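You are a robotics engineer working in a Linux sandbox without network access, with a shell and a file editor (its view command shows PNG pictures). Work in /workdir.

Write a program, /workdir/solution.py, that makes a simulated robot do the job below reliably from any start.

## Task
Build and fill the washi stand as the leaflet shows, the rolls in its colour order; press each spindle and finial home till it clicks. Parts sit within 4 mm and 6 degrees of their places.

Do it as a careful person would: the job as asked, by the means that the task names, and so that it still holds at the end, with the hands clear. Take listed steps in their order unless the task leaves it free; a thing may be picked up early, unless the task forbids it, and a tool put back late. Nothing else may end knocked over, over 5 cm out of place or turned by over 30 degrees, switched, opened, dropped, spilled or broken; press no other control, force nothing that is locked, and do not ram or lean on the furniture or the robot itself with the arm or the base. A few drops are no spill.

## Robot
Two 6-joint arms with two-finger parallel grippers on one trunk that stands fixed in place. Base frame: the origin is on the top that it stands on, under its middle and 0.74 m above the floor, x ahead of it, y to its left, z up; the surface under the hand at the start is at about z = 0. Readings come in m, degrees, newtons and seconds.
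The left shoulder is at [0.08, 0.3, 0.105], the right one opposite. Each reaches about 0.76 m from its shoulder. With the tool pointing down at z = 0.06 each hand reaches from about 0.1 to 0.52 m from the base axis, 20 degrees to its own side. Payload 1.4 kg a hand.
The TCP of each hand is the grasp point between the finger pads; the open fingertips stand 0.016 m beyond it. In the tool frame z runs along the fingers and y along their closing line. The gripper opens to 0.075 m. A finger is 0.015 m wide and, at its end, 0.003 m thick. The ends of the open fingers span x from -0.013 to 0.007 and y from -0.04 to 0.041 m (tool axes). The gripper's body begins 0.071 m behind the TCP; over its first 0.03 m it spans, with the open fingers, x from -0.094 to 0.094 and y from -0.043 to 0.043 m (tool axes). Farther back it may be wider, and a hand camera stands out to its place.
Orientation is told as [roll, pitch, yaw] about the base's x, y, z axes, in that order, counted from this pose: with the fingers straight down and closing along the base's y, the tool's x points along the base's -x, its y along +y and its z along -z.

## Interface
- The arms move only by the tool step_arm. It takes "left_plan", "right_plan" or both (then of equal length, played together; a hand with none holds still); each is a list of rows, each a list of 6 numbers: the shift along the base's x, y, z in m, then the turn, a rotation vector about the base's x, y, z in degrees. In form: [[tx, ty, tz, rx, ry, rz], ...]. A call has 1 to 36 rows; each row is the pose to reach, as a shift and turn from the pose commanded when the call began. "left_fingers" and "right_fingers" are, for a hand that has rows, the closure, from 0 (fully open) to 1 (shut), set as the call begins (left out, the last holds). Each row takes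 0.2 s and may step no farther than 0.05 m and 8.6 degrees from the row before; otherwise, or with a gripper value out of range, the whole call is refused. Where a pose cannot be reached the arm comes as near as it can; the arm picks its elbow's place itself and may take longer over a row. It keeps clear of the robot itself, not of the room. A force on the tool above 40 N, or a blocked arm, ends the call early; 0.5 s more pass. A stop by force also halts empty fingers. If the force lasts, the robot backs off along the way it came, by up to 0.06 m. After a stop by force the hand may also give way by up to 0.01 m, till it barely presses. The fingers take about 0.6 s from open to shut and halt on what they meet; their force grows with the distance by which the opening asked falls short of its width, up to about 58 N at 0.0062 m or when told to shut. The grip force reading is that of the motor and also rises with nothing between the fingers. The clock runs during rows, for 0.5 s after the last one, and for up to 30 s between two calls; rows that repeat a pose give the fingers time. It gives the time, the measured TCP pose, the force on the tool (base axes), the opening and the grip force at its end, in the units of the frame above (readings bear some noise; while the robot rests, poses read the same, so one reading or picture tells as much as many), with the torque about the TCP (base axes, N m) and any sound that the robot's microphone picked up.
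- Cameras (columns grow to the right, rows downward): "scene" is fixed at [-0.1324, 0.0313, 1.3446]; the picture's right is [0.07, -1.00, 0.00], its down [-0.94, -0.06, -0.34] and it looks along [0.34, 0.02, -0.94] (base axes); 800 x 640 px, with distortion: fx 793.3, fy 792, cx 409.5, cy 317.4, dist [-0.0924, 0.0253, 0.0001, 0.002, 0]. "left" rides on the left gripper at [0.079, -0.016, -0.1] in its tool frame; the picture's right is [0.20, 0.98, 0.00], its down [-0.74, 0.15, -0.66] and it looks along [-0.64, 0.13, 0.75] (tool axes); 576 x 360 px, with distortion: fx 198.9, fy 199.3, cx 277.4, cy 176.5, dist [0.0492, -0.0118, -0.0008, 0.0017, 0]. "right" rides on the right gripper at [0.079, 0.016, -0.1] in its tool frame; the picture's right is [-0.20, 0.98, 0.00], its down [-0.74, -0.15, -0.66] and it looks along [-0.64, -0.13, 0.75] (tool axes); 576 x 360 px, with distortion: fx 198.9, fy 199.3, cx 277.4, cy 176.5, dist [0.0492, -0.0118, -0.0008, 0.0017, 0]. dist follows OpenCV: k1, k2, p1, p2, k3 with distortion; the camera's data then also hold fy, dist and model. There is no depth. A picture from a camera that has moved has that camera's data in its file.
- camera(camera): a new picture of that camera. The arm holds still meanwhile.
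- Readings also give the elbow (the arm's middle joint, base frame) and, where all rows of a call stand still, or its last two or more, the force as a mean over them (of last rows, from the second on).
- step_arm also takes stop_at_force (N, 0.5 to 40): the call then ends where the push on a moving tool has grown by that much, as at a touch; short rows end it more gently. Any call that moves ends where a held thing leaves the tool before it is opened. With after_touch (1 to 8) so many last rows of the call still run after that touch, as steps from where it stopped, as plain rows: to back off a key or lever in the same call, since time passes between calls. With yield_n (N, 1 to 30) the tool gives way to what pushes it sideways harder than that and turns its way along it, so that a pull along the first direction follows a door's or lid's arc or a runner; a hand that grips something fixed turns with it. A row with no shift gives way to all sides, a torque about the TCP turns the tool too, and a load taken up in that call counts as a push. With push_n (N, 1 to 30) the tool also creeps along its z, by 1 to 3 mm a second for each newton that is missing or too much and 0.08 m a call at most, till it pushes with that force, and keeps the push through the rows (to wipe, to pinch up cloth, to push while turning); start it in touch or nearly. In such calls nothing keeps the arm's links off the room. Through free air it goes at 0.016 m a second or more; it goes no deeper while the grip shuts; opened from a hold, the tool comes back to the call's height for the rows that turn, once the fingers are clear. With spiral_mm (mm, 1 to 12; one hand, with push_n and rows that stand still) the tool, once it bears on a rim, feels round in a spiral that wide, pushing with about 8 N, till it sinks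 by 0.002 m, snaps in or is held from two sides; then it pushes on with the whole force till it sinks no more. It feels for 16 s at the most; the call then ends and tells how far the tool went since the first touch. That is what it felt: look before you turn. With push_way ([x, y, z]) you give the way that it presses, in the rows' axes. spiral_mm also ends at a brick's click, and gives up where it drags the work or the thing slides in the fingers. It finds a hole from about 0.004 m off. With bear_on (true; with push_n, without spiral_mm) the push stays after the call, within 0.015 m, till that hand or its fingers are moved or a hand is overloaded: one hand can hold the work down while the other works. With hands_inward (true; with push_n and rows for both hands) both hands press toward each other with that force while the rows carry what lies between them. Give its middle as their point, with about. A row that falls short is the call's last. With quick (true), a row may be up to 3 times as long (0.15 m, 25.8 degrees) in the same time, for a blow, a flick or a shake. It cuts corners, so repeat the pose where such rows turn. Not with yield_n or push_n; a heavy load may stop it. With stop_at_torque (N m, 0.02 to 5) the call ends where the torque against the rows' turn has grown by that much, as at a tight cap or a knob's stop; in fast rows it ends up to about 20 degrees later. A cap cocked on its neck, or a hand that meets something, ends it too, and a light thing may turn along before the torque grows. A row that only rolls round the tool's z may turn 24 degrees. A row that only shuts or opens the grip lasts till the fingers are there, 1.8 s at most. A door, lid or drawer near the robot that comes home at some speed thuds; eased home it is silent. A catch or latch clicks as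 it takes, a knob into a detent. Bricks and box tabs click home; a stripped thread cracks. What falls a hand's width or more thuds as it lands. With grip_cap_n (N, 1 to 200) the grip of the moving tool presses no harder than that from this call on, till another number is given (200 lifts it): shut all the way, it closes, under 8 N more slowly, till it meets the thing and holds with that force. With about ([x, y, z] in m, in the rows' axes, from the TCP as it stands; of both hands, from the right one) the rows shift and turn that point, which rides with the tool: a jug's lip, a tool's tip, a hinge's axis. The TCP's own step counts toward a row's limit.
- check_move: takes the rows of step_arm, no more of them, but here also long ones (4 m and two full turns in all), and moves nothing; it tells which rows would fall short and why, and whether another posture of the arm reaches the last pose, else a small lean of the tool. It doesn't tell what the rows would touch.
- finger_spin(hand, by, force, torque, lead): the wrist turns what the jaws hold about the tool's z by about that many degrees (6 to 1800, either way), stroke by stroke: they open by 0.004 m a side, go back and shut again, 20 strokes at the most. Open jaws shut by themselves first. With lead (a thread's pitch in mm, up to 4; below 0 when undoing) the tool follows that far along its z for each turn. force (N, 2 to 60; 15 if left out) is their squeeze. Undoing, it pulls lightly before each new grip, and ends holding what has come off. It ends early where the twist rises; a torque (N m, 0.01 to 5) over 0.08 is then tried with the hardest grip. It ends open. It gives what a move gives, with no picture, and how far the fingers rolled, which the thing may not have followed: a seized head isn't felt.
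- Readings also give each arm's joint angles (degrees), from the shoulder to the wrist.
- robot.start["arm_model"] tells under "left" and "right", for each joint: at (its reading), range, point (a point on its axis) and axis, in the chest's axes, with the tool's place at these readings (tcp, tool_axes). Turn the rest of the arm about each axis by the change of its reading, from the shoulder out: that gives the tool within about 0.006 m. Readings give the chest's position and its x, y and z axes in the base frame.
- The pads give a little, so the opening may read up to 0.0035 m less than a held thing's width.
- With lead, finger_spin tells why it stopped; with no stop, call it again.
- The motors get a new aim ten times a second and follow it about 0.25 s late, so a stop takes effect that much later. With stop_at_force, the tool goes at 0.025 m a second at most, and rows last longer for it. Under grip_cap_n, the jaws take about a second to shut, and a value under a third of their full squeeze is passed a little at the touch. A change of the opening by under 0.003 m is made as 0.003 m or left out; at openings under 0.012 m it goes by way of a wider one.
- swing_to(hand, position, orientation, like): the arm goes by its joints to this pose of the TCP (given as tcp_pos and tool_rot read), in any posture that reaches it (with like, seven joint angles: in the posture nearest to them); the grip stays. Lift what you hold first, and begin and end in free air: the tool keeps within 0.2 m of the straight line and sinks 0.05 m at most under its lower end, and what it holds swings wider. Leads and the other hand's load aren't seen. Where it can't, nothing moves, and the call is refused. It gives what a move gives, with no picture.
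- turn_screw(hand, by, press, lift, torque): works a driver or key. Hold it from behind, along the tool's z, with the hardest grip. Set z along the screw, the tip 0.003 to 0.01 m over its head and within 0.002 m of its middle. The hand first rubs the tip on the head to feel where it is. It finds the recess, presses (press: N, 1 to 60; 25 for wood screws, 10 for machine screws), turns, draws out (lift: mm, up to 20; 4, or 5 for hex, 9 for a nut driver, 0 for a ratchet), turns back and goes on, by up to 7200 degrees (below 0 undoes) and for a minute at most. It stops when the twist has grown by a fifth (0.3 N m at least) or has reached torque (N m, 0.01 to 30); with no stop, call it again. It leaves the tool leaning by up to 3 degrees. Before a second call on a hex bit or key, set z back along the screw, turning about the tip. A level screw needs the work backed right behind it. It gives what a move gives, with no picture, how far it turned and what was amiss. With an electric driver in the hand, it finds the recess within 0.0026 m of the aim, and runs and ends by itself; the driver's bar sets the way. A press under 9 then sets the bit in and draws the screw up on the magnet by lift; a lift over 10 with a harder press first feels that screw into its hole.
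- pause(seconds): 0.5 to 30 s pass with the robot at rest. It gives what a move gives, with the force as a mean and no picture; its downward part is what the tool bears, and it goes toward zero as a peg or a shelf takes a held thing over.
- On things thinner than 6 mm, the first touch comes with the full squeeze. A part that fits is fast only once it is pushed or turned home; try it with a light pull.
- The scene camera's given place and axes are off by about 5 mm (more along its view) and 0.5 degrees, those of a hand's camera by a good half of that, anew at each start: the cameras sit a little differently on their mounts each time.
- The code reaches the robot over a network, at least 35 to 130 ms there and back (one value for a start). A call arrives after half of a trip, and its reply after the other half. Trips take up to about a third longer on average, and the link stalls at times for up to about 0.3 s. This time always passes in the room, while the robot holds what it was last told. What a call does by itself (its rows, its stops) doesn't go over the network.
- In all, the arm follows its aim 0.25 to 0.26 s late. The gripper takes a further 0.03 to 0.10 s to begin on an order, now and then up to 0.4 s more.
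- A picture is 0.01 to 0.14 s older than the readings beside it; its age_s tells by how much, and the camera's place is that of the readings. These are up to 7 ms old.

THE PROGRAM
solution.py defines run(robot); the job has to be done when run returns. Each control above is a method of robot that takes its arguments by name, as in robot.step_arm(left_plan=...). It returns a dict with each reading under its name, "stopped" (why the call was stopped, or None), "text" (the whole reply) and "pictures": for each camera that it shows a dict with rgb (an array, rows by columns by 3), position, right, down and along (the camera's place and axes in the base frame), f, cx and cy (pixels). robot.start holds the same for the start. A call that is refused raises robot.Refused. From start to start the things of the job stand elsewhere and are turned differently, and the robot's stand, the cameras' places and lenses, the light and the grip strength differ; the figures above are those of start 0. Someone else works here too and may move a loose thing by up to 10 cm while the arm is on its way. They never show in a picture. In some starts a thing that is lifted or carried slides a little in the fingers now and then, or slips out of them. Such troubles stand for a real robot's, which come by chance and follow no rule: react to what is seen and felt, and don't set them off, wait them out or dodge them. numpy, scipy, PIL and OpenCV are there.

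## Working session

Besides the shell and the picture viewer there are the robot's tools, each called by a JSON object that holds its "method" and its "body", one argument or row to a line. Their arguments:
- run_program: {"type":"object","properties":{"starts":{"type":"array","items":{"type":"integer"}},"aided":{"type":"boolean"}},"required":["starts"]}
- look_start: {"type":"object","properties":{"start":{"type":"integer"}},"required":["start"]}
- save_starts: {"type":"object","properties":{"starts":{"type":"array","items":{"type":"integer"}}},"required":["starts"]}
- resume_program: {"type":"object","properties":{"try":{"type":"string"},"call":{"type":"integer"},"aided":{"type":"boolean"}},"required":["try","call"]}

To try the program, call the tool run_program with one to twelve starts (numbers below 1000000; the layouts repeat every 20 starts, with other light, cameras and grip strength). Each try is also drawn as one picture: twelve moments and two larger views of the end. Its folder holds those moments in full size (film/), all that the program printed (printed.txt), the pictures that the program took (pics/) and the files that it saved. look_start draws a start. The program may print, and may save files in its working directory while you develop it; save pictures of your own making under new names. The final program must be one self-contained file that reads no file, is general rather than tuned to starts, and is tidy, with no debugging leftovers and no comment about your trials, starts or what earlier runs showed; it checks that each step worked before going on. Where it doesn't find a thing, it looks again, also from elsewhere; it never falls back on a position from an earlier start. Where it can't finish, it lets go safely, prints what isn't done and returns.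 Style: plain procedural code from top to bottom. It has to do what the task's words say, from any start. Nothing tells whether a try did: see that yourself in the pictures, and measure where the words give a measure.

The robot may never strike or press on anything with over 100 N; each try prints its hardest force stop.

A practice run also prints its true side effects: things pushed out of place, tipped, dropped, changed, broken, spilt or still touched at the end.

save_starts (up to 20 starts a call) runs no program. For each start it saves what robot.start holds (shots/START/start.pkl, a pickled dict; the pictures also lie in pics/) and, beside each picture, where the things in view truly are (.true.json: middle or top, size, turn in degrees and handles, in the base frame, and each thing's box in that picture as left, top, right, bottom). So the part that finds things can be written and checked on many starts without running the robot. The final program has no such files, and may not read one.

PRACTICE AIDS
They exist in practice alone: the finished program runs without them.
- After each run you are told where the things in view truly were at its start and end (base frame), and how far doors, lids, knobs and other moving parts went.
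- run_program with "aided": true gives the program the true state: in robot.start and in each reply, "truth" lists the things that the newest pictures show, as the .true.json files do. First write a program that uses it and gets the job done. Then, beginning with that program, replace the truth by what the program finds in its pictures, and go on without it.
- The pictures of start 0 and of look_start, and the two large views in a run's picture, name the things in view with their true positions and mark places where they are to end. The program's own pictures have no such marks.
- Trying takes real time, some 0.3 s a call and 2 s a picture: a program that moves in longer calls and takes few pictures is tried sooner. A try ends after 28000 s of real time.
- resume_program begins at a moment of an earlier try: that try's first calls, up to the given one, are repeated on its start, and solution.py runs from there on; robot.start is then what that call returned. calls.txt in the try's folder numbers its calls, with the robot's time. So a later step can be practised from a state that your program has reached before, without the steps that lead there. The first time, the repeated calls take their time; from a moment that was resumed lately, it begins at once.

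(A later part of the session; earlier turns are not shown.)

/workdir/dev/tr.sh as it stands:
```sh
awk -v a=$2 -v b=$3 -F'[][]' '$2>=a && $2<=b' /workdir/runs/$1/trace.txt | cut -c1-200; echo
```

{"method": "run_program", "body": {
  "starts": [56,116,136,62,63,64,65,66,67,68,69,70]
}}

```text
start 56: the program ran to its end; ended at 818 s after 537 calls; force stops 0; side effects: none; picture: runs/026_start56/film.png
truly, at the start (base frame, m): pink washi roll middle [0.364, -0.186, 0.015], turned -105.0 degrees; red washi roll middle [0.145, -0.042, 0.012], turned 133.0 degrees; orange washi roll middle [0.113, -0.19, 0.008], turned -66.0 degrees; yellow washi roll middle [0.152, 0.115, 0.013], turned 69.0 degrees; green washi roll middle [0.451, -0.294, 0.015], turned -77.0 degrees; teal washi roll middle [0.334, -0.028, 0.015], turned -26.0 degrees; blue washi roll middle [0.374, 0.257, 0.011], turned -58.0 degrees; purple washi roll middle [0.214, -0.424, 0.015], turned -78.0 degrees; black washi roll middle [0.036, -0.175, 0.008], turned -8.0 degrees; white washi roll middle [0.334, 0.107, 0.015], turned -163.0 degrees; short beech spindle middle [0.464, -0.062, 0.02], turned 180.0 degrees; walnut finial middle [0.448, 0.253, 0.015], turned -73.0 degrees; medium beech spindle middle [0.394, 0.089, 0.02], turned 171.0 degrees; walnut finial middle [0.292, -0.489, 0.012], turned -148.0 degrees; tall beech spindle middle [0.425, -0.1, 0.06], turned 90.0 degrees; walnut finial middle [0.357, 0.04, 0.019], turned 11.0 degrees
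truly, at the end (base frame, m): pink washi roll middle [0.246, -0.021, 0.037], turned 75.0 degrees; red washi roll middle [0.246, -0.022, 0.052], turned 83.0 degrees; orange washi roll middle [0.244, -0.099, 0.037], turned -7.0 degrees; yellow washi roll middle [0.244, -0.098, 0.052], turned -1.0 degrees; green washi roll middle [0.244, -0.101, 0.067], turned -176.0 degrees; teal washi roll middle [0.244, -0.179, 0.037], turned -67.0 degrees; blue washi roll middle [0.245, -0.176, 0.052], turned -59.0 degrees; purple washi roll middle [0.244, -0.179, 0.067], turned -47.0 degrees; black washi roll middle [0.246, -0.177, 0.082], turned 114.0 degrees; white washi roll middle [0.245, -0.177, 0.097], turned -72.0 degrees; walnut finial middle [0.245, -0.178, 0.12], turned -70.0 degrees; walnut finial middle [0.245, -0.1, 0.09], turned 91.0 degrees; tall beech spindle middle [0.245, -0.178, 0.066], turned 99.0 degrees; walnut finial middle [0.245, -0.022, 0.075], turned 23.0 degrees; marble base middle [0.245, -0.1, 0.018], turned -90.0 degrees; tape project board middle [0.32, -0.1, 0.012], turned -90.0 degrees
[536] The stand is built and filled.

start 116: the program ran to its end; ended at 1213 s after 782 calls; force stops 1, the hardest at 40 N; side effects: none; picture: runs/026_start116/film.png
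truly, at the start (base frame, m): pink washi roll middle [0.364, -0.186, 0.015], turned -105.0 degrees; red washi roll middle [0.145, -0.042, 0.012], turned 133.0 degrees; orange washi roll middle [0.113, -0.19, 0.008], turned -66.0 degrees; yellow washi roll middle [0.152, 0.115, 0.013], turned 69.0 degrees; green washi roll middle [0.451, -0.294, 0.015], turned -77.0 degrees; teal washi roll middle [0.334, -0.028, 0.015], turned -26.0 degrees; blue washi roll middle [0.374, 0.257, 0.011], turned -58.0 degrees; purple washi roll middle [0.214, -0.424, 0.015], turned -78.0 degrees; black washi roll middle [0.036, -0.175, 0.008], turned -8.0 degrees; white washi roll middle [0.334, 0.107, 0.015], turned -163.0 degrees; short beech spindle middle [0.464, -0.062, 0.02], turned 180.0 degrees; walnut finial middle [0.448, 0.253, 0.015], turned -73.0 degrees; medium beech spindle middle [0.394, 0.089, 0.02], turned 171.0 degrees; walnut finial middle [0.292, -0.489, 0.012], turned -148.0 degrees; tall beech spindle middle [0.425, -0.1, 0.06], turned 90.0 degrees; walnut finial middle [0.357, 0.04, 0.019], turned 11.0 degrees
truly, at the end (base frame, m): pink washi roll middle [0.246, -0.022, 0.037], turned 75.0 degrees; red washi roll middle [0.245, -0.022, 0.052], turned 84.0 degrees; orange washi roll middle [0.246, -0.099, 0.037], turned -16.0 degrees; yellow washi roll middle [0.246, -0.099, 0.052], turned -2.0 degrees; green washi roll middle [0.247, -0.1, 0.067], turned -175.0 degrees; teal washi roll middle [0.245, -0.178, 0.037], turned -159.0 degrees; blue washi roll middle [0.245, -0.177, 0.052], turned -59.0 degrees; purple washi roll middle [0.246, -0.178, 0.067], turned 18.0 degrees; black washi roll middle [0.244, -0.178, 0.082], turned -24.0 degrees; white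 washi roll middle [0.245, -0.178, 0.097], turned 119.0 degrees; walnut finial middle [0.246, -0.1, 0.09], turned -69.0 degrees; medium beech spindle middle [0.246, -0.1, 0.051], turned -164.0 degrees; walnut finial middle [0.246, -0.178, 0.12], turned 172.0 degrees; walnut finial middle [0.246, -0.022, 0.075], turned 152.0 degrees; marble base middle [0.246, -0.1, 0.018], turned -90.0 degrees; tape project board middle [0.32, -0.1, 0.012], turned -90.0 degrees
[380] black: the fingers did not close on it
[383] black: the right arm was stopped: stopped in row 3 (right hand): the arm was blocked (arm near the robot's body); the commanded pose is now the measured one
[384] black: the right arm did not get there
[403] black: it slipped from the fingers
[601] finial 1: it does not go in
[781] The stand is built and filled.

start 136: the program ran to its end; ended at 1058 s after 672 calls; force stops 0; side effects: none; picture: runs/026_start136/film.png
truly, at the start (base frame, m): pink washi roll middle [0.364, -0.186, 0.015], turned -105.0 degrees; red washi roll middle [0.145, -0.042, 0.012], turned 133.0 degrees; orange washi roll middle [0.113, -0.19, 0.008], turned -66.0 degrees; yellow washi roll middle [0.152, 0.115, 0.013], turned 69.0 degrees; green washi roll middle [0.451, -0.294, 0.015], turned -77.0 degrees; teal washi roll middle [0.334, -0.028, 0.015], turned -26.0 degrees; blue washi roll middle [0.374, 0.257, 0.011], turned -58.0 degrees; purple washi roll middle [0.214, -0.424, 0.015], turned -78.0 degrees; black washi roll middle [0.036, -0.175, 0.008], turned -8.0 degrees; white washi roll middle [0.334, 0.107, 0.015], turned -163.0 degrees; short beech spindle middle [0.464, -0.062, 0.02], turned 180.0 degrees; walnut finial middle [0.448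, 0.253, 0.015], turned -73.0 degrees; medium beech spindle middle [0.394, 0.089, 0.02], turned 171.0 degrees; walnut finial middle [0.292, -0.489, 0.012], turned -148.0 degrees; tall beech spindle middle [0.425, -0.1, 0.06], turned 90.0 degrees; walnut finial middle [0.357, 0.04, 0.019], turned 11.0 degrees
truly, at the end (base frame, m): pink washi roll middle [0.268, -0.006, 0.037], turned 101.0 degrees; red washi roll middle [0.267, -0.006, 0.052], turned -64.0 degrees; orange washi roll middle [0.272, -0.081, 0.037], turned 88.0 degrees; yellow washi roll middle [0.271, -0.081, 0.052], turned 21.0 degrees; green washi roll middle [0.272, -0.083, 0.067], turned -38.0 degrees; teal washi roll middle [0.274, -0.162, 0.037], turned 6.0 degrees; blue washi roll middle [0.274, -0.16, 0.052], turned -57.0 degrees; purple washi roll middle [0.274, -0.161, 0.067], turned 57.0 degrees; black washi roll middle [0.274, -0.162, 0.082], turned -2.0 degrees; white washi roll middle [0.274, -0.161, 0.097], turned -179.0 degrees; walnut finial middle [0.268, -0.005, 0.075], turned 15.0 degrees; medium beech spindle middle [0.272, -0.083, 0.051], turned 66.0 degrees; walnut finial middle [0.272, -0.083, 0.09], turned -74.0 degrees; tall beech spindle middle [0.275, -0.161, 0.066], turned 90.0 degrees; walnut finial middle [0.275, -0.161, 0.12], turned 5.0 degrees; marble base middle [0.272, -0.083, 0.018], turned -87.0 degrees
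[362] black: it slipped from the fingers
[377] black: it slipped from the fingers
[671] The stand is built and filled.

start 62: the program ran to its end; ended at 841 s after 531 calls; force stops 0; side effects: none; picture: runs/026_start62/film.png
truly, at the start (base frame, m): pink washi roll middle [0.35, -0.13, 0.015], turned 164.0 degrees; red washi roll middle [0.385, 0.409, 0.011], turned 169.0 degrees; orange washi roll middle [0.107, -0.15, 0.008], turned -76.0 degrees; yellow washi roll middle [0.536, 0.347, 0.013], turned 56.0 degrees; green washi roll middle [0.418, -0.036, 0.015], turned -112.0 degrees; teal washi roll middle [0.496, 0.27, 0.015], turned 28.0 degrees; blue washi roll middle [0.236, 0.319, 0.015], turned -127.0 degrees; purple washi roll middle [0.35, -0.289, 0.015], turned -16.0 degrees; black washi roll middle [0.198, -0.237, 0.012], turned 68.0 degrees; white washi roll middle [0.35, 0.23, 0.015], turned -75.0 degrees; short beech spindle middle [0.375, 0.166, 0.02], turned 179.0 degrees; walnut finial middle [0.341, 0.331, 0.019], turned 63.0 degrees; medium beech spindle middle [0.423, -0.141, 0.02], turned -168.0 degrees; walnut finial middle [0.198, -0.037, 0.016], turned 154.0 degrees; tall beech spindle middle [0.475, 0.05, 0.06], turned 90.0 degrees; walnut finial middle [0.492, -0.076, 0.019], turned 84.0 degrees
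truly, at the end (base frame, m): pink washi roll middle [0.296, 0.128, 0.037], turned 53.0 degrees; red washi roll middle [0.296, 0.129, 0.052], turned 49.0 degrees; orange washi roll middle [0.295, 0.051, 0.037], turned 94.0 degrees; yellow washi roll middle [0.295, 0.051, 0.052], turned -14.0 degrees; green washi roll middle [0.296, 0.05, 0.067], turned -82.0 degrees; teal washi roll middle [0.295, -0.027, 0.037], turned -32.0 degrees; blue washi roll middle [0.294, -0.027, 0.052], turned 172.0 degrees; purple washi roll middle [0.295, -0.027, 0.067], turned -54.0 degrees; black washi roll middle [0.294, -0.028, 0.082], turned -3.0 degrees; white washi roll middle [0.294, -0.027, 0.097], turned 14.0 degrees; walnut finial middle [0.295, -0.028, 0.12], turned 132.0 degrees; walnut finial middle [0.295, 0.05, 0.09], turned 165.0 degrees; walnut finial middle [0.295, 0.128, 0.075], turned 66.0 degrees; folded red t-shirt middle [0.2, -0.687, 0.035], turned -89.0 degrees; marble base middle [0.295, 0.05, 0.018], turned -90.0 degrees; folded green t-shirt middle [0.208, -0.686, 0.014], turned -91.0 degrees
[230] yellow: it is not where it was
[530] The stand is built and filled.

start 63: the program ran to its end; ended at 817 s after 531 calls; force stops 0; side effects: none; picture: runs/026_start63/film.png
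truly, at the start (base frame, m): pink washi roll middle [0.36, -0.212, 0.015], turned 174.0 degrees; red washi roll middle [0.195, 0.14, 0.012], turned -90.0 degrees; orange washi roll middle [0.202, -0.142, 0.013], turned 82.0 degrees; yellow washi roll middle [0.256, 0.305, 0.012], turned -42.0 degrees; green washi roll middle [0.49, -0.192, 0.015], turned 144.0 degrees; teal washi roll middle [0.419, 0.108, 0.015], turned -91.0 degrees; blue washi roll middle [0.374, 0.285, 0.015], turned 17.0 degrees; purple washi roll middle [0.213, -0.363, 0.015], turned -32.0 degrees; black washi roll middle [0.383, -0.303, 0.015], turned -130.0 degrees; white washi roll middle [0.35, 0.13, 0.015], turned -75.0 degrees; short beech spindle middle [0.368, -0.152, 0.02], turned 177.0 degrees; walnut finial middle [0.26, 0.116, 0.019], turned -173.0 degrees; medium beech spindle middle [0.392, 0.055, 0.02], turned -168.0 degrees; walnut finial middle [0.268, -0.466, 0.012], turned 34.0 degrees; tall beech spindle middle [0.475, -0.05, 0.06], turned 90.0 degrees; walnut finial middle [0.486, -0.267, 0.019], turned 92.0 degrees
truly, at the end (base frame, m): pink washi roll middle [0.295, 0.026, 0.037], turned 78.0 degrees; red washi roll middle [0.295, 0.027, 0.052], turned -39.0 degrees; orange washi roll middle [0.294, -0.051, 0.037], turned -117.0 degrees; yellow washi roll middle [0.294, -0.049, 0.052], turned 171.0 degrees; green washi roll middle [0.295, -0.05, 0.067], turned 178.0 degrees; teal washi roll middle [0.295, -0.127, 0.037], turned 6.0 degrees; blue washi roll middle [0.294, -0.127, 0.052], turned -5.0 degrees; purple washi roll middle [0.294, -0.129, 0.067], turned 40.0 degrees; black washi roll middle [0.296, -0.129, 0.082], turned -81.0 degrees; white washi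 roll middle [0.295, -0.13, 0.097], turned -83.0 degrees; short beech spindle middle [0.295, 0.028, 0.044], turned 170.0 degrees; walnut finial middle [0.295, 0.028, 0.075], turned 174.0 degrees; walnut finial middle [0.295, -0.05, 0.09], turned 127.0 degrees; walnut finial middle [0.295, -0.128, 0.12], turned -9.0 degrees; marble base middle [0.295, -0.05, 0.018], turned -90.0 degrees; tape project board middle [0.37, -0.05, 0.012], turned -90.0 degrees
[530] The stand is built and filled.

start 64: the program ran to its end; ended at 812 s after 556 calls; force stops 0; side effects: none; picture: runs/026_start64/film.png
truly, at the start (base frame, m): pink washi roll middle [0.35, -0.23, 0.015], turned 164.0 degrees; red washi roll middle [0.268, 0.117, 0.015], turned 174.0 degrees; orange washi roll middle [0.369, -0.33, 0.015], turned -85.0 degrees; yellow washi roll middle [0.266, 0.249, 0.015], turned 47.0 degrees; green washi roll middle [0.494, -0.199, 0.015], turned 68.0 degrees; teal washi roll middle [0.355, 0.165, 0.015], turned 129.0 degrees; blue washi roll middle [0.202, 0.175, 0.013], turned 9.0 degrees; purple washi roll middle [0.381, -0.409, 0.011], turned 20.0 degrees; black washi roll middle [0.305, -0.326, 0.015], turned -161.0 degrees; white washi roll middle [0.403, -0.005, 0.015], turned -135.0 degrees; short beech spindle middle [0.41, -0.258, 0.02], turned 125.0 degrees; walnut finial middle [0.511, 0.301, 0.016], turned -154.0 degrees; medium beech spindle middle [0.465, 0.078, 0.02], turned -129.0 degrees; tall beech spindle middle [0.475, -0.05, 0.06], turned 90.0 degrees; walnut finial middle [0.392, -0.112, 0.019], turned 78.0 degrees; tape project board middle [0.37, -0.05, 0.012], turned -90.0 degrees
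truly, at the end (base frame, m): pink washi roll middle [0.294, 0.028, 0.037], turned 54.0 degrees; red washi roll middle [0.294, 0.027, 0.052], turned 163.0 degrees; orange washi roll middle [0.294, -0.049, 0.037], turned -22.0 degrees; yellow washi roll middle [0.295, -0.048, 0.052], turned -123.0 degrees; green washi roll middle [0.296, -0.051, 0.067], turned -32.0 degrees; teal washi roll middle [0.295, -0.127, 0.037], turned 90.0 degrees; blue washi roll middle [0.294, -0.127, 0.052], turned -60.0 degrees; purple washi roll middle [0.295, -0.126, 0.067], turned 140.0 degrees; black washi roll middle [0.293, -0.128, 0.082], turned 109.0 degrees; white washi roll middle [0.295, -0.129, 0.097], turned -145.0 degrees; walnut finial middle [0.295, -0.05, 0.09], turned 156.0 degrees; medium beech spindle middle [0.295, -0.05, 0.051], turned 168.0 degrees; walnut finial middle [0.295, -0.128, 0.12], turned -14.0 degrees; tall beech spindle middle [0.295, -0.128, 0.066], turned 67.0 degrees; walnut finial middle [0.295, 0.028, 0.075], turned 97.0 degrees; marble base middle [0.295, -0.05, 0.018], turned -90.0 degrees
[555] The stand is built and filled.

start 65: the program ran to its end; ended at 855 s after 553 calls; force stops 0; side effects: none; picture: runs/026_start65/film.png
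truly, at the start (base frame, m): pink washi roll middle [0.355, -0.213, 0.015], turned 29.0 degrees; red washi roll middle [0.409, 0.238, 0.015], turned 1.0 degrees; orange washi roll middle [0.229, -0.317, 0.015], turned -12.0 degrees; yellow washi roll middle [0.244, 0.182, 0.015], turned -1.0 degrees; green washi roll middle [0.388, -0.12, 0.015], turned -124.0 degrees; teal washi roll middle [0.496, 0.146, 0.015], turned -63.0 degrees; blue washi roll middle [0.201, -0.071, 0.013], turned -12.0 degrees; purple washi roll middle [0.271, -0.408, 0.011], turned -85.0 degrees; black washi roll middle [0.306, -0.3, 0.015], turned -178.0 degrees; white washi roll middle [0.35, 0.13, 0.015], turned -75.0 degrees; short beech spindle middle [0.379, 0.002, 0.02], turned 0.0 degrees; walnut finial middle [0.233, 0.304, 0.015], turned -134.0 degrees; medium beech spindle middle [0.428, 0.054, 0.02], turned 152.0 degrees; walnut finial middle [0.428, -0.339, 0.019], turned 165.0 degrees; tall beech spindle middle [0.475, -0.05, 0.06], turned 90.0 degrees; walnut finial middle [0.395, -0.05, 0.019], turned 90.0 degrees
truly, at the end (base frame, m): pink washi roll middle [0.294, 0.027, 0.037], turned -80.0 degrees; red washi roll middle [0.294, 0.028, 0.052], turned 171.0 degrees; orange washi roll middle [0.294, -0.051, 0.037], turned 39.0 degrees; yellow washi roll middle [0.294, -0.051, 0.052], turned -20.0 degrees; green washi roll middle [0.294, -0.051, 0.067], turned 116.0 degrees; teal washi roll middle [0.295, -0.127, 0.037], turned -97.0 degrees; blue washi roll middle [0.295, -0.127, 0.052], turned -70.0 degrees; purple washi roll middle [0.295, -0.128, 0.067], turned 45.0 degrees; black washi roll middle [0.294, -0.129, 0.082], turned -10.0 degrees; white washi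 roll middle [0.295, -0.13, 0.097], turned 35.0 degrees; walnut finial middle [0.295, 0.028, 0.075], turned 144.0 degrees; walnut finial middle [0.295, -0.128, 0.12], turned -15.0 degrees; tall beech spindle middle [0.295, -0.128, 0.066], turned 126.0 degrees; walnut finial middle [0.295, -0.05, 0.09], turned -149.0 degrees; marble base middle [0.295, -0.05, 0.018], turned -90.0 degrees; tape project board middle [0.37, -0.05, 0.012], turned -90.0 degrees
[552] The stand is built and filled.

start 66: the program ran to its end; ended at 904 s after 562 calls; force stops 0; side effects: none; picture: runs/026_start66/film.png
truly, at the start (base frame, m): pink washi roll middle [0.3, -0.23, 0.015], turned 164.0 degrees; red washi roll middle [0.3, 0.241, 0.015], turned 14.0 degrees; orange washi roll middle [0.343, -0.455, 0.008], turned 34.0 degrees; yellow washi roll middle [0.223, 0.151, 0.015], turned 6.0 degrees; green washi roll middle [0.438, -0.261, 0.015], turned -165.0 degrees; teal washi roll middle [0.367, 0.117, 0.015], turned 144.0 degrees; blue washi roll middle [0.418, 0.296, 0.013], turned -122.0 degrees; purple washi roll middle [0.239, -0.436, 0.008], turned -56.0 degrees; black washi roll middle [0.314, -0.35, 0.015], turned 114.0 degrees; white washi roll middle [0.341, -0.006, 0.015], turned -152.0 degrees; short beech spindle middle [0.425, 0.077, 0.02], turned -91.0 degrees; walnut finial middle [0.144, 0.093, 0.015], turned -115.0 degrees; medium beech spindle middle [0.327, -0.118, 0.02], turned 175.0 degrees; walnut finial middle [0.239, -0.326, 0.019], turned 115.0 degrees; tall beech spindle middle [0.425, -0.05, 0.06], turned 90.0 degrees; walnut finial middle [0.361, -0.177, 0.019], turned 65.0 degrees
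truly, at the end (base frame, m): pink washi roll middle [0.245, 0.026, 0.037], turned 68.0 degrees; red washi roll middle [0.244, 0.029, 0.052], turned -27.0 degrees; orange washi roll middle [0.245, -0.052, 0.037], turned 126.0 degrees; yellow washi roll middle [0.245, -0.051, 0.052], turned -138.0 degrees; green washi roll middle [0.245, -0.051, 0.067], turned 30.0 degrees; teal washi roll middle [0.246, -0.129, 0.037], turned 16.0 degrees; blue washi roll middle [0.244, -0.127, 0.052], turned 102.0 degrees; purple washi roll middle [0.244, -0.129, 0.067], turned 84.0 degrees; black washi roll middle [0.244, -0.129, 0.082], turned -175.0 degrees; white washi roll middle [0.244, -0.129, 0.097], turned 79.0 degrees; short beech spindle middle [0.245, 0.028, 0.044], turned -161.0 degrees; walnut finial middle [0.245, -0.05, 0.09], turned -61.0 degrees; medium beech spindle middle [0.245, -0.05, 0.051], turned 177.0 degrees; walnut finial middle [0.245, 0.028, 0.075], turned -156.0 degrees; tall beech spindle middle [0.245, -0.128, 0.066], turned 120.0 degrees; walnut finial middle [0.245, -0.128, 0.12], turned -34.0 degrees
[373] purple: it is not where it was
[561] The stand is built and filled.

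start 67: the program ran to its end; ended at 901 s after 580 calls; force stops 0; side effects: none; picture: runs/026_start67/film.png
truly, at the start (base frame, m): pink washi roll middle [0.353, -0.186, 0.015], turned 173.0 degrees; red washi roll middle [0.411, 0.269, 0.015], turned 73.0 degrees; orange washi roll middle [0.157, -0.153, 0.014], turned 75.0 degrees; yellow washi roll middle [0.257, 0.358, 0.011], turned -163.0 degrees; green washi roll middle [0.433, -0.147, 0.015], turned -36.0 degrees; teal washi roll middle [0.404, 0.16, 0.015], turned 126.0 degrees; blue washi roll middle [0.217, 0.226, 0.015], turned -56.0 degrees; purple washi roll middle [0.157, -0.286, 0.014], turned -133.0 degrees; black washi roll middle [0.301, -0.299, 0.015], turned 63.0 degrees; white washi roll middle [0.345, -0.099, 0.015], turned -178.0 degrees; short beech spindle middle [0.384, 0.096, 0.02], turned -153.0 degrees; walnut finial middle [0.485, 0.312, 0.017], turned -102.0 degrees; medium beech spindle middle [0.321, 0.147, 0.02], turned 138.0 degrees; walnut finial middle [0.304, -0.412, 0.012], turned -44.0 degrees; tall beech spindle middle [0.425, 0.0, 0.06], turned 90.0 degrees; walnut finial middle [0.337, 0.062, 0.019], turned -61.0 degrees
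truly, at the end (base frame, m): pink washi roll middle [0.247, 0.078, 0.037], turned -137.0 degrees; red washi roll middle [0.244, 0.079, 0.052], turned 32.0 degrees; orange washi roll middle [0.245, 0.002, 0.037], turned -113.0 degrees; yellow washi roll middle [0.244, 0.001, 0.052], turned 48.0 degrees; green washi roll middle [0.244, -0.001, 0.067], turned 4.0 degrees; teal washi roll middle [0.245, -0.076, 0.037], turned -151.0 degrees; blue washi roll middle [0.244, -0.078, 0.052], turned 30.0 degrees; purple washi roll middle [0.245, -0.079, 0.067], turned 176.0 degrees; black washi roll middle [0.246, -0.078, 0.082], turned 104.0 degrees; white washi roll middle [0.245, -0.078, 0.097], turned 179.0 degrees; walnut finial middle [0.245, 0.0, 0.09], turned -178.0 degrees; walnut finial middle [0.245, -0.078, 0.12], turned 16.0 degrees; tall beech spindle middle [0.245, -0.078, 0.066], turned 72.0 degrees; walnut finial middle [0.245, 0.078, 0.075], turned -50.0 degrees; marble base middle [0.245, 0.0, 0.018], turned -90.0 degrees; tape project board middle [0.32, 0.0, 0.012], turned -90.0 degrees
[29] short: the fingers do not get down round it
[321] teal: it is not where it was
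[579] The stand is built and filled.

start 68: the program ran to its end; ended at 920 s after 586 calls; force stops 0; side effects: none; picture: runs/026_start68/film.png
truly, at the start (base frame, m): pink washi roll middle [0.416, -0.317, 0.015], turned -119.0 degrees; red washi roll middle [0.152, -0.008, 0.013], turned 38.0 degrees; orange washi roll middle [0.107, -0.159, 0.008], turned -149.0 degrees; yellow washi roll middle [0.255, 0.149, 0.015], turned 6.0 degrees; green washi roll middle [0.366, -0.169, 0.015], turned -47.0 degrees; teal washi roll middle [0.426, 0.105, 0.015], turned 55.0 degrees; blue washi roll middle [0.319, 0.252, 0.012], turned -48.0 degrees; purple washi roll middle [0.358, -0.491, 0.008], turned -104.0 degrees; black washi roll middle [0.38, -0.392, 0.015], turned 122.0 degrees; white washi roll middle [0.3, 0.08, 0.015], turned -75.0 degrees; short beech spindle middle [0.349, -0.039, 0.02], turned -135.0 degrees; walnut finial middle [0.149, 0.203, 0.016], turned -153.0 degrees; medium beech spindle middle [0.385, -0.022, 0.02], turned -175.0 degrees; walnut finial middle [0.155, -0.393, 0.018], turned 147.0 degrees; tall beech spindle middle [0.425, -0.1, 0.06], turned 90.0 degrees; walnut finial middle [0.438, 0.023, 0.019], turned -128.0 degrees
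truly, at the end (base frame, m): pink washi roll middle [0.244, -0.023, 0.037], turned -58.0 degrees; red washi roll middle [0.245, -0.024, 0.052], turned -163.0 degrees; orange washi roll middle [0.246, -0.102, 0.037], turned -38.0 degrees; yellow washi roll middle [0.244, -0.102, 0.052], turned -13.0 degrees; green washi roll middle [0.244, -0.101, 0.067], turned -85.0 degrees; teal washi roll middle [0.245, -0.18, 0.037], turned 25.0 degrees; blue washi roll middle [0.246, -0.178, 0.052], turned -47.0 degrees; purple washi roll middle [0.245, -0.179, 0.067], turned -63.0 degrees; black washi roll middle [0.246, -0.179, 0.082], turned -67.0 degrees; white washi roll middle [0.246, -0.178, 0.097], turned 18.0 degrees; walnut finial middle [0.245, -0.022, 0.075], turned -104.0 degrees; medium beech spindle middle [0.245, -0.1, 0.051], turned 170.0 degrees; walnut finial middle [0.245, -0.178, 0.12], turned 32.0 degrees; tall beech spindle middle [0.245, -0.178, 0.066], turned 88.0 degrees; walnut finial middle [0.245, -0.1, 0.09], turned -130.0 degrees; marble base middle [0.245, -0.1, 0.018], turned -90.0 degrees
[442] finial 2: it is not where it was
[458] finial 2: it is not where it was
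[585] The stand is built and filled.

start 69: the program ran to its end; ended at 821 s after 516 calls; force stops 0; side effects: none; picture: runs/026_start69/film.png
truly, at the start (base frame, m): pink washi roll middle [0.384, 0.089, 0.015], turned 77.0 degrees; red washi roll middle [0.218, 0.226, 0.015], turned -4.0 degrees; orange washi roll middle [0.422, -0.256, 0.008], turned 159.0 degrees; yellow washi roll middle [0.376, 0.501, 0.012], turned -178.0 degrees; green washi roll middle [0.402, 0.181, 0.015], turned -32.0 degrees; teal washi roll middle [0.501, 0.292, 0.015], turned 46.0 degrees; blue washi roll middle [0.215, 0.142, 0.015], turned -87.0 degrees; purple washi roll middle [0.123, -0.088, 0.008], turned 72.0 degrees; black washi roll middle [0.084, 0.091, 0.008], turned 45.0 degrees; white washi roll middle [0.386, 0.361, 0.015], turned 177.0 degrees; short beech spindle middle [0.434, 0.25, 0.02], turned 106.0 degrees; walnut finial middle [0.459, 0.393, 0.019], turned -79.0 degrees; medium beech spindle middle [0.374, 0.0, 0.02], turned 173.0 degrees; walnut finial middle [0.276, -0.159, 0.019], turned 176.0 degrees; tall beech spindle middle [0.475, 0.15, 0.06], turned 90.0 degrees; walnut finial middle [0.369, 0.269, 0.019], turned -179.0 degrees
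truly, at the end (base frame, m): pink washi roll middle [0.296, 0.228, 0.037], turned -122.0 degrees; red washi roll middle [0.294, 0.228, 0.052], turned -144.0 degrees; orange washi roll middle [0.295, 0.149, 0.037], turned -128.0 degrees; yellow washi roll middle [0.295, 0.149, 0.052], turned -30.0 degrees; green washi roll middle [0.296, 0.15, 0.067], turned 168.0 degrees; teal washi roll middle [0.297, 0.073, 0.037], turned -5.0 degrees; blue washi roll middle [0.297, 0.073, 0.052], turned -87.0 degrees; purple washi roll middle [0.294, 0.073, 0.067], turned -107.0 degrees; black washi roll middle [0.297, 0.072, 0.082], turned -145.0 degrees; white washi roll middle [0.294, 0.073, 0.097], turned -102.0 degrees; walnut finial middle [0.295, 0.072, 0.12], turned 0.0 degrees; walnut finial middle [0.295, 0.228, 0.075], turned -14.0 degrees; tall beech spindle middle [0.295, 0.072, 0.066], turned 91.0 degrees; walnut finial middle [0.295, 0.15, 0.09], turned -148.0 degrees; folded red t-shirt middle [0.2, -0.587, 0.035], turned -89.0 degrees; folded green t-shirt middle [0.208, -0.586, 0.014], turned -91.0 degrees
[515] The stand is built and filled.

start 70: the program ran to its end; ended at 869 s after 575 calls; force stops 0; side effects: none; picture: runs/026_start70/film.png
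truly, at the start (base frame, m): pink washi roll middle [0.322, -0.213, 0.015], turned -126.0 degrees; red washi roll middle [0.176, 0.198, 0.015], turned 87.0 degrees; orange washi roll middle [0.099, -0.126, 0.008], turned 89.0 degrees; yellow washi roll middle [0.328, 0.354, 0.012], turned 11.0 degrees; green washi roll middle [0.388, -0.131, 0.015], turned 10.0 degrees; teal washi roll middle [0.424, 0.204, 0.015], turned -163.0 degrees; blue washi roll middle [0.238, 0.348, 0.013], turned -96.0 degrees; black washi roll middle [0.23, -0.258, 0.015], turned -3.0 degrees; white washi roll middle [0.363, 0.115, 0.015], turned -166.0 degrees; short beech spindle middle [0.441, -0.153, 0.02], turned 178.0 degrees; walnut finial middle [0.161, 0.264, 0.019], turned -18.0 degrees; medium beech spindle middle [0.393, -0.203, 0.02], turned -179.0 degrees; walnut finial middle [0.348, -0.333, 0.019], turned 19.0 degrees; tall beech spindle middle [0.425, 0.0, 0.06], turned 90.0 degrees; walnut finial middle [0.333, -0.068, 0.019], turned 103.0 degrees; rattle middle [0.635, -0.47, 0.016], turned -90.0 degrees
truly, at the end (base frame, m): pink washi roll middle [0.245, 0.076, 0.037], turned -69.0 degrees; red washi roll middle [0.244, 0.078, 0.052], turned 158.0 degrees; orange washi roll middle [0.244, 0.001, 0.037], turned -101.0 degrees; yellow washi roll middle [0.245, 0.002, 0.052], turned 29.0 degrees; green washi roll middle [0.244, -0.001, 0.067], turned -99.0 degrees; teal washi roll middle [0.245, -0.077, 0.037], turned 135.0 degrees; blue washi roll middle [0.245, -0.077, 0.052], turned 121.0 degrees; purple washi roll middle [0.244, -0.078, 0.067], turned 153.0 degrees; black washi roll middle [0.245, -0.079, 0.082], turned 26.0 degrees; white washi roll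 middle [0.246, -0.078, 0.097], turned -176.0 degrees; walnut finial middle [0.245, 0.078, 0.075], turned -120.0 degrees; medium beech spindle middle [0.245, 0.0, 0.051], turned -146.0 degrees; walnut finial middle [0.245, -0.078, 0.12], turned 60.0 degrees; tall beech spindle middle [0.245, -0.078, 0.066], turned 72.0 degrees; walnut finial middle [0.245, 0.0, 0.09], turned -26.0 degrees; marble base middle [0.245, 0.0, 0.018], turned -90.0 degrees
[258] green: it is not where it was
[413] finial 1: it is not where it was
[420] finial 1: it is not where it was
[574] The stand is built and filled.
```

```bash
cd /workdir; grep -n "STAND MOVED\|STOP" runs/026_*/trace.txt | cut -c1-260; echo; bash dev/tr.sh 026_start136 345 400 | cut -c1-200
```

```text
runs/026_start116/trace.txt:228:[382]   STOP None stopped in row 3 (right hand): the arm was blocked (arm near the robot's body); the commanded pose is now the measured one ['add_part']
runs/026_start116/trace.txt:251:[418]   STOP None stopped in row 2 (left hand): the force on the tool passed its limit at 40 N (the readings are from after the stop); the commanded pose is now the measured one ['add_part', 'close_on']
runs/026_start136/trace.txt:27:[47] STAND MOVED [270.8 -85.2]

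[346]    look r 832/0.85 0.2d 0.8mm stand 445/0.76 
[346]    in place purple True 99 m0.84 [-0.9 -0.1  0. ] c0.69
[346] DONE purple t 101
[348]    look r 414/0.84 0.8d 3.3mm stand 256/0.75 
[348]    spot right  ['black'] missing []
[348]  plan black 0.29 left at [  36.3 -180.3    7.2] ax [-0.0, 0.0, 1.0] lean 40 w43 o59 
[351]   NOT ALLOWED left hand would fall short: row 33 (row 33: the arm would meet the robot's body; short by 0.003 m and 0.0 degrees; another posture of the arm reaches the last pose)
[351]  plan black 0.21 left at [  36.3 -180.3    7.2] ax [-0.0, 0.0, 1.0] lean 20 w10 o26 RELAY
[353]   NOT ALLOWED left hand would fall short: row 24, 27, 28 (row 24: the arm would meet the other arm; short by 0.004 m and 1.0 degrees; another posture of the arm reaches the last pose)
[353]  plan black 0.01 right at [  36.3 -180.3    7.2] ax [-0.0, 0.0, 1.0] lean 5 w10 o26 RELAY
[357]    look r 0/0.00 0.0d 0.0mm stand 0/0.00 UNSETTLED
[357]    refit 70 m0.93 c0.86 [-3.4  4.3  0.3]
[361]   gripped black 0.0114 off [-0.2  0.2  1.1]
[362] !! black: it slipped from the fingers
[365]    look l 275/0.89 0.8d 4.7mm stand 116/0.73 
[365]    spot left  ['black'] missing []
[368]    look r 413/0.81 0.7d 3.0mm stand 263/0.74 
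[368]    spot right  ['black'] missing []
[368]  plan black 0.21 right at [  33.2 -175.9    7.3] ax [-0.0, 0.0, 1.0] lean 15 w10 o26 RELAY
[372]    look r 140/0.92 0.8d 3.5mm stand 15/0.95 
[372]    refit 71 m0.88 c0.88 [-0.1  0.4 -0.3]
[376]   gripped black 0.0094 off [-0.3 -0.2 -0.6]
[377] !! black: it slipped from the fingers
[380]    look l 267/0.90 0.8d 4.2mm stand 107/0.77 
[380]    spot left  ['black'] missing []
[383]    look r 390/0.83 0.8d 3.1mm stand 259/0.73 
[383]    spot right  ['black'] missing []
[383]  plan black 0.40 right at [  25.9 -171.3    7.2] ax [-0.0, 0.01, 1.0] lean 15 w10 o26 RELAY
[387]    look r 183/0.72 0.8d 3.6mm stand 53/0.78 
[387]    refit 73 m0.90 c0.90 [-0.7  0.7 -0.1]
[391]   gripped black 0.01 off [-0.5  1.   0.8]
[393]    look r 177/0.69 0.7d 3.0mm stand 47/0.83 
[393]    hold 95 m0.75/0.77 s0.81 shift 2.1
[395]    look r 230/0.96 0.9d 5.6mm stand 55/1.00 
[395]    hold 95 m0.84/0.85 s0.87 shift 0.3
```

```bash
cd /workdir; bash dev/tr.sh 026_start116 362 425 | cut -c1-200; echo ....; bash dev/tr.sh 026_start116 470 660 | grep -v "look\|hold" | cut -c1-160
```

```text
[362]    look r 828/0.85 0.2d 1.4mm stand 334/0.81 
[362]    hold 119 m0.90/0.90 s0.97 shift 0.1
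[365]   sink 41 short 0.5 off [ 0.4 -0.  41.5] F [-1.2  0.2  1.4]
[366]   sink 1 short 1.1 off [0.1 0.2 2.1] F [-0.4  0.   2.6]
[369]    look r 826/0.84 0.2d 1.2mm stand 338/0.83 
[369]    in place purple True 78 m0.89 [0.6 0.1 0.5] c0.65
[369] DONE purple t 105
[371]    look r 460/0.87 0.6d 3.7mm stand 283/0.75 
[371]    spot right  ['black'] missing []
[371]  plan black 0.14 right at [  26.8 -174.6    7.2] ax [-0.0, 0.0, 1.0] lean 5 w10 o26 RELAY
[375]    look r 0/0.00 0.0d 0.0mm stand 0/0.00 UNSETTLED
[375]    refit 62 m0.95 c0.76 [-2.4  2.   0.3]
[380] !! black: the fingers did not close on it
[382]   STOP None stopped in row 3 (right hand): the arm was blocked (arm near the robot's body); the commanded pose is now the measured one ['add_part']
[383] !! black: the right arm was stopped: stopped in row 3 (right hand): the arm was blocked (arm near the robot's body); the commanded pose is now the measured one
[384] !! black: the right arm did not get there
[388]    look r 439/0.87 0.5d 3.6mm stand 288/0.76 
[388]    spot right  ['black'] missing []
[388]  plan black 0.15 left at [  25.8 -175.4    7.2] ax [-0.0, 0.0, 1.0] lean 20 w10 o26 RELAY
[391]   NOT ALLOWED left hand would fall short: row 24, 27, 28, 33, 34 (row 24: the arm would meet the other arm; short by 0.005 m and 1.0 degrees; another posture of the arm reaches the last pose)
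[391]  plan black 0.01 right at [  25.8 -175.4    7.2] ax [-0.0, 0.0, 1.0] lean 5 w10 o26 RELAY
[393]   NOT ALLOWED right hand would fall short: row 21 (row 21: the arm would meet the robot's body; short by 0.011 m and 318.0 degrees; another posture of the arm reaches the last pose)
[393]  plan black 0.01 left at [  25.8 -175.4    7.2] ax [-0.0, 0.0, 1.0] lean 20 w10 o26 RELAY
[395]   NOT ALLOWED left hand would fall short: row 28 (row 28: the arm would meet the other arm; short by 0.007 m and 0.0 degrees; another posture of the arm reaches the last pose)
[395]  plan black 0.01 right at [  25.8 -175.4    7.2] ax [-0.0, 0.0, 1.0] lean 15 w10 o26 RELAY
[399]    look r 127/0.94 0.5d 2.4mm stand 18/0.86 
[399]    refit 67 m0.93 c0.79 [-1.1  0.3 -0. ]
[402]   gripped black 0.0096 off [-0.2 -0.3  0.6]
[403] !! black: it slipped from the fingers
[406]    look l 380/0.88 0.5d 5.6mm stand 218/0.73 
[406]    spot left  ['black'] missing []
[409]    look r 479/0.76 0.6d 2.7mm stand 287/0.66 
[409]    spot right  ['black'] missing []
[409]  plan black 0.38 left at [  27.9 -167.7    7.1] ax [0.0, 0.0, 1.0] lean 45 w43 o59 
[414]    look l 149/0.84 0.8d 4.7mm stand 0/0.00 
[414]    refit 53 m0.83 c0.73 [-2.3 -1.6  0.7]
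[418]   STOP None stopped in row 2 (left hand): the force on the tool passed its limit at 40 N (the readings are from after the stop); the commanded pose is now the measured one ['add_part', 'close_on
[422]   gripped black 0.0429 off [ 1.6  3.5 -3.1]
[424]    look l 124/0.85 0.8d 4.4mm stand 0/0.00 
[424]    hold 109 m0.82/0.82 s0.71 shift 6.1

....
[480]   sink 5 short 7.7 off [ 0.5 -0.2 12.7] F [-0.1 -0.9  3.7]
[481]   feel 0.003 off [ 0.9 -0.  12.8]
[482]   feel 0.006 off [ 1.3  0.7 12. ]
[486]   sink 8 short 4.9 off [-1.8 -0.3 12.5] F [ 0.4 -2.7  3.2]
[487]   feel 0.003 off [-1.3  0.  12.6]
[488]   feel 0.006 off [-1.5 -0.3 12.8]
[496]   sink 8 short 2.3 off [0.8 1.3 9.9] F [ 1.4 -4.5  2.5]
[497]   feel 0.003 off [1.5 1.8 8.2]
[498]   feel 0.006 off [0.8 1.4 8.4]
[507]   sink 5 short 8.2 off [-0.6  0.3 13. ] F [-0.6  0.   5.2]
[508]   feel 0.003 off [-0.3  0.3 13. ]
[509]   feel 0.006 off [-0.2  0.  13.2]
[514]   sink 8 short 4.6 off [ 2.8 -0.4 12.6] F [ 0.9 -1.9  3.7]
[515]   feel 0.003 off [ 3.  -0.9 12.9]
[516]   feel 0.006 off [ 5.9 -1.6 12.9]
[525]   sink 8 short 5.5 off [-0.3 -2.2 13.1] F [-0.1 -3.3  5.9]
[526]   feel 0.003 off [ 0.  -2.  13.2]
[527]   feel 0.006 off [ 0.6 -2.7 13.4]
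[534]   sink 8 short 4.6 off [ 2.6 -0.8 12.7] F [ 0.6 -2.8  6.5]
[535]   feel 0.003 off [ 2.9 -0.9 13.1]
[536]   feel 0.006 off [ 3.9 -1.  13.1]
[540]   sink 8 short 4.6 off [ 1.8  0.8 12.3] F [ 0.4 -3.1  2.9]
[541]   feel 0.003 off [1.4 1.8 6.9]
[542]   feel 0.006 off [0.4 1.4 7.2]
[551]   sink 7 short 5.8 off [ 0.2 -1.2 13.1] F [ 0.3 -4.2  4.7]
[552]   feel 0.003 off [ 0.5 -1.1 13.3]
[553]   feel 0.006 off [-0.  -1.6 13.4]
[562]   sink 8 short 5.0 off [ 0.   0.6 13.2] F [ 1.2 -2.9  3.2]
[563]   feel 0.003 off [1.  1.3 7.5]
[564]   feel 0.006 off [0.7 1.  8.1]
[573]   sink 8 short 5.4 off [-1.4 -3.2 13.5] F [ 0.6 -2.1  2.2]
[574]   feel 0.003 off [-1.2 -3.1 13.6]
[575]   feel 0.006 off [ 0.6 -4.4 13.7]
[581]   sink 9 short 4.2 off [-2.7 -0.9 12.8] F [ 0.8 -2.4  3.3]
[582]   feel 0.003 off [-2.4 -0.8 12.8]
[583]   feel 0.006 off [-2.1 -1.4 13.1]
[590]   sink 8 short 5.1 off [-1.8  0.5 12.9] F [ 0.8 -3.2  4.8]
[591]   feel 0.003 off [-0.8  0.2 13. ]
[592]   feel 0.006 off [-0.1  0.7 11.8]
[598]   sink 8 short 4.9 off [-1.2 -2.2 12.8] F [ 0.6 -3.   4.6]
[599]   feel 0.003 off [-1.4 -2.3 12.9]
[600]   feel 0.006 off [-0.6 -2.6 13.3]
[601] !! finial 1: it does not go in
[609]    spot left  ['finial 1'] missing []
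[609]  plan finial 1 1.04 left at [240.3 104.9  18.6] ax [-0.0, -0.0, 1.0] lean -5 w34 o50 
[613]    refit 15 m0.57 c0.91 [-0.8  0.9  0.1]
[617]   gripped finial 1 0.0333 off [ 0.3 -0.6 -0. ]
[635]   sink 5 short 6.9 off [ 1.2  0.1 11.9] F [ 0.2 -4.2  5.7]
[636]   feel 0.003 off [ 1.3 -0.  12.2]
[637]   feel 0.006 off [1.3 1.  4.2]
[638]   sink 2 short 1.8 off [1.3 0.6 3.8] F [ 0.4 -0.5  1.3]
[641]   HEARD snap None ['add_part', 'press']
[642]   press True lever 0.053 h 2.6 F [-0.4 -0.3 18.4] after [-0.7  2.3  0.8]
[645]    in place finial 1 True 60 m0.80 [0.8 0.3 0.3] c0.88
[645] DONE finial 1 t 165
[647]    spot left  ['finial 2'] missing []
[647]  plan finial 2 1.02 left at [432.2 261.1  16.2] ax [-0.02, 0.23, 0.97] lean 15 w34 o50 
[651]    refit 22 m0.71 c0.77 [-0.1  2.4  0.6]
[659]   gripped finial 2 0.033 off [-0.7  0.1  1.1]
```

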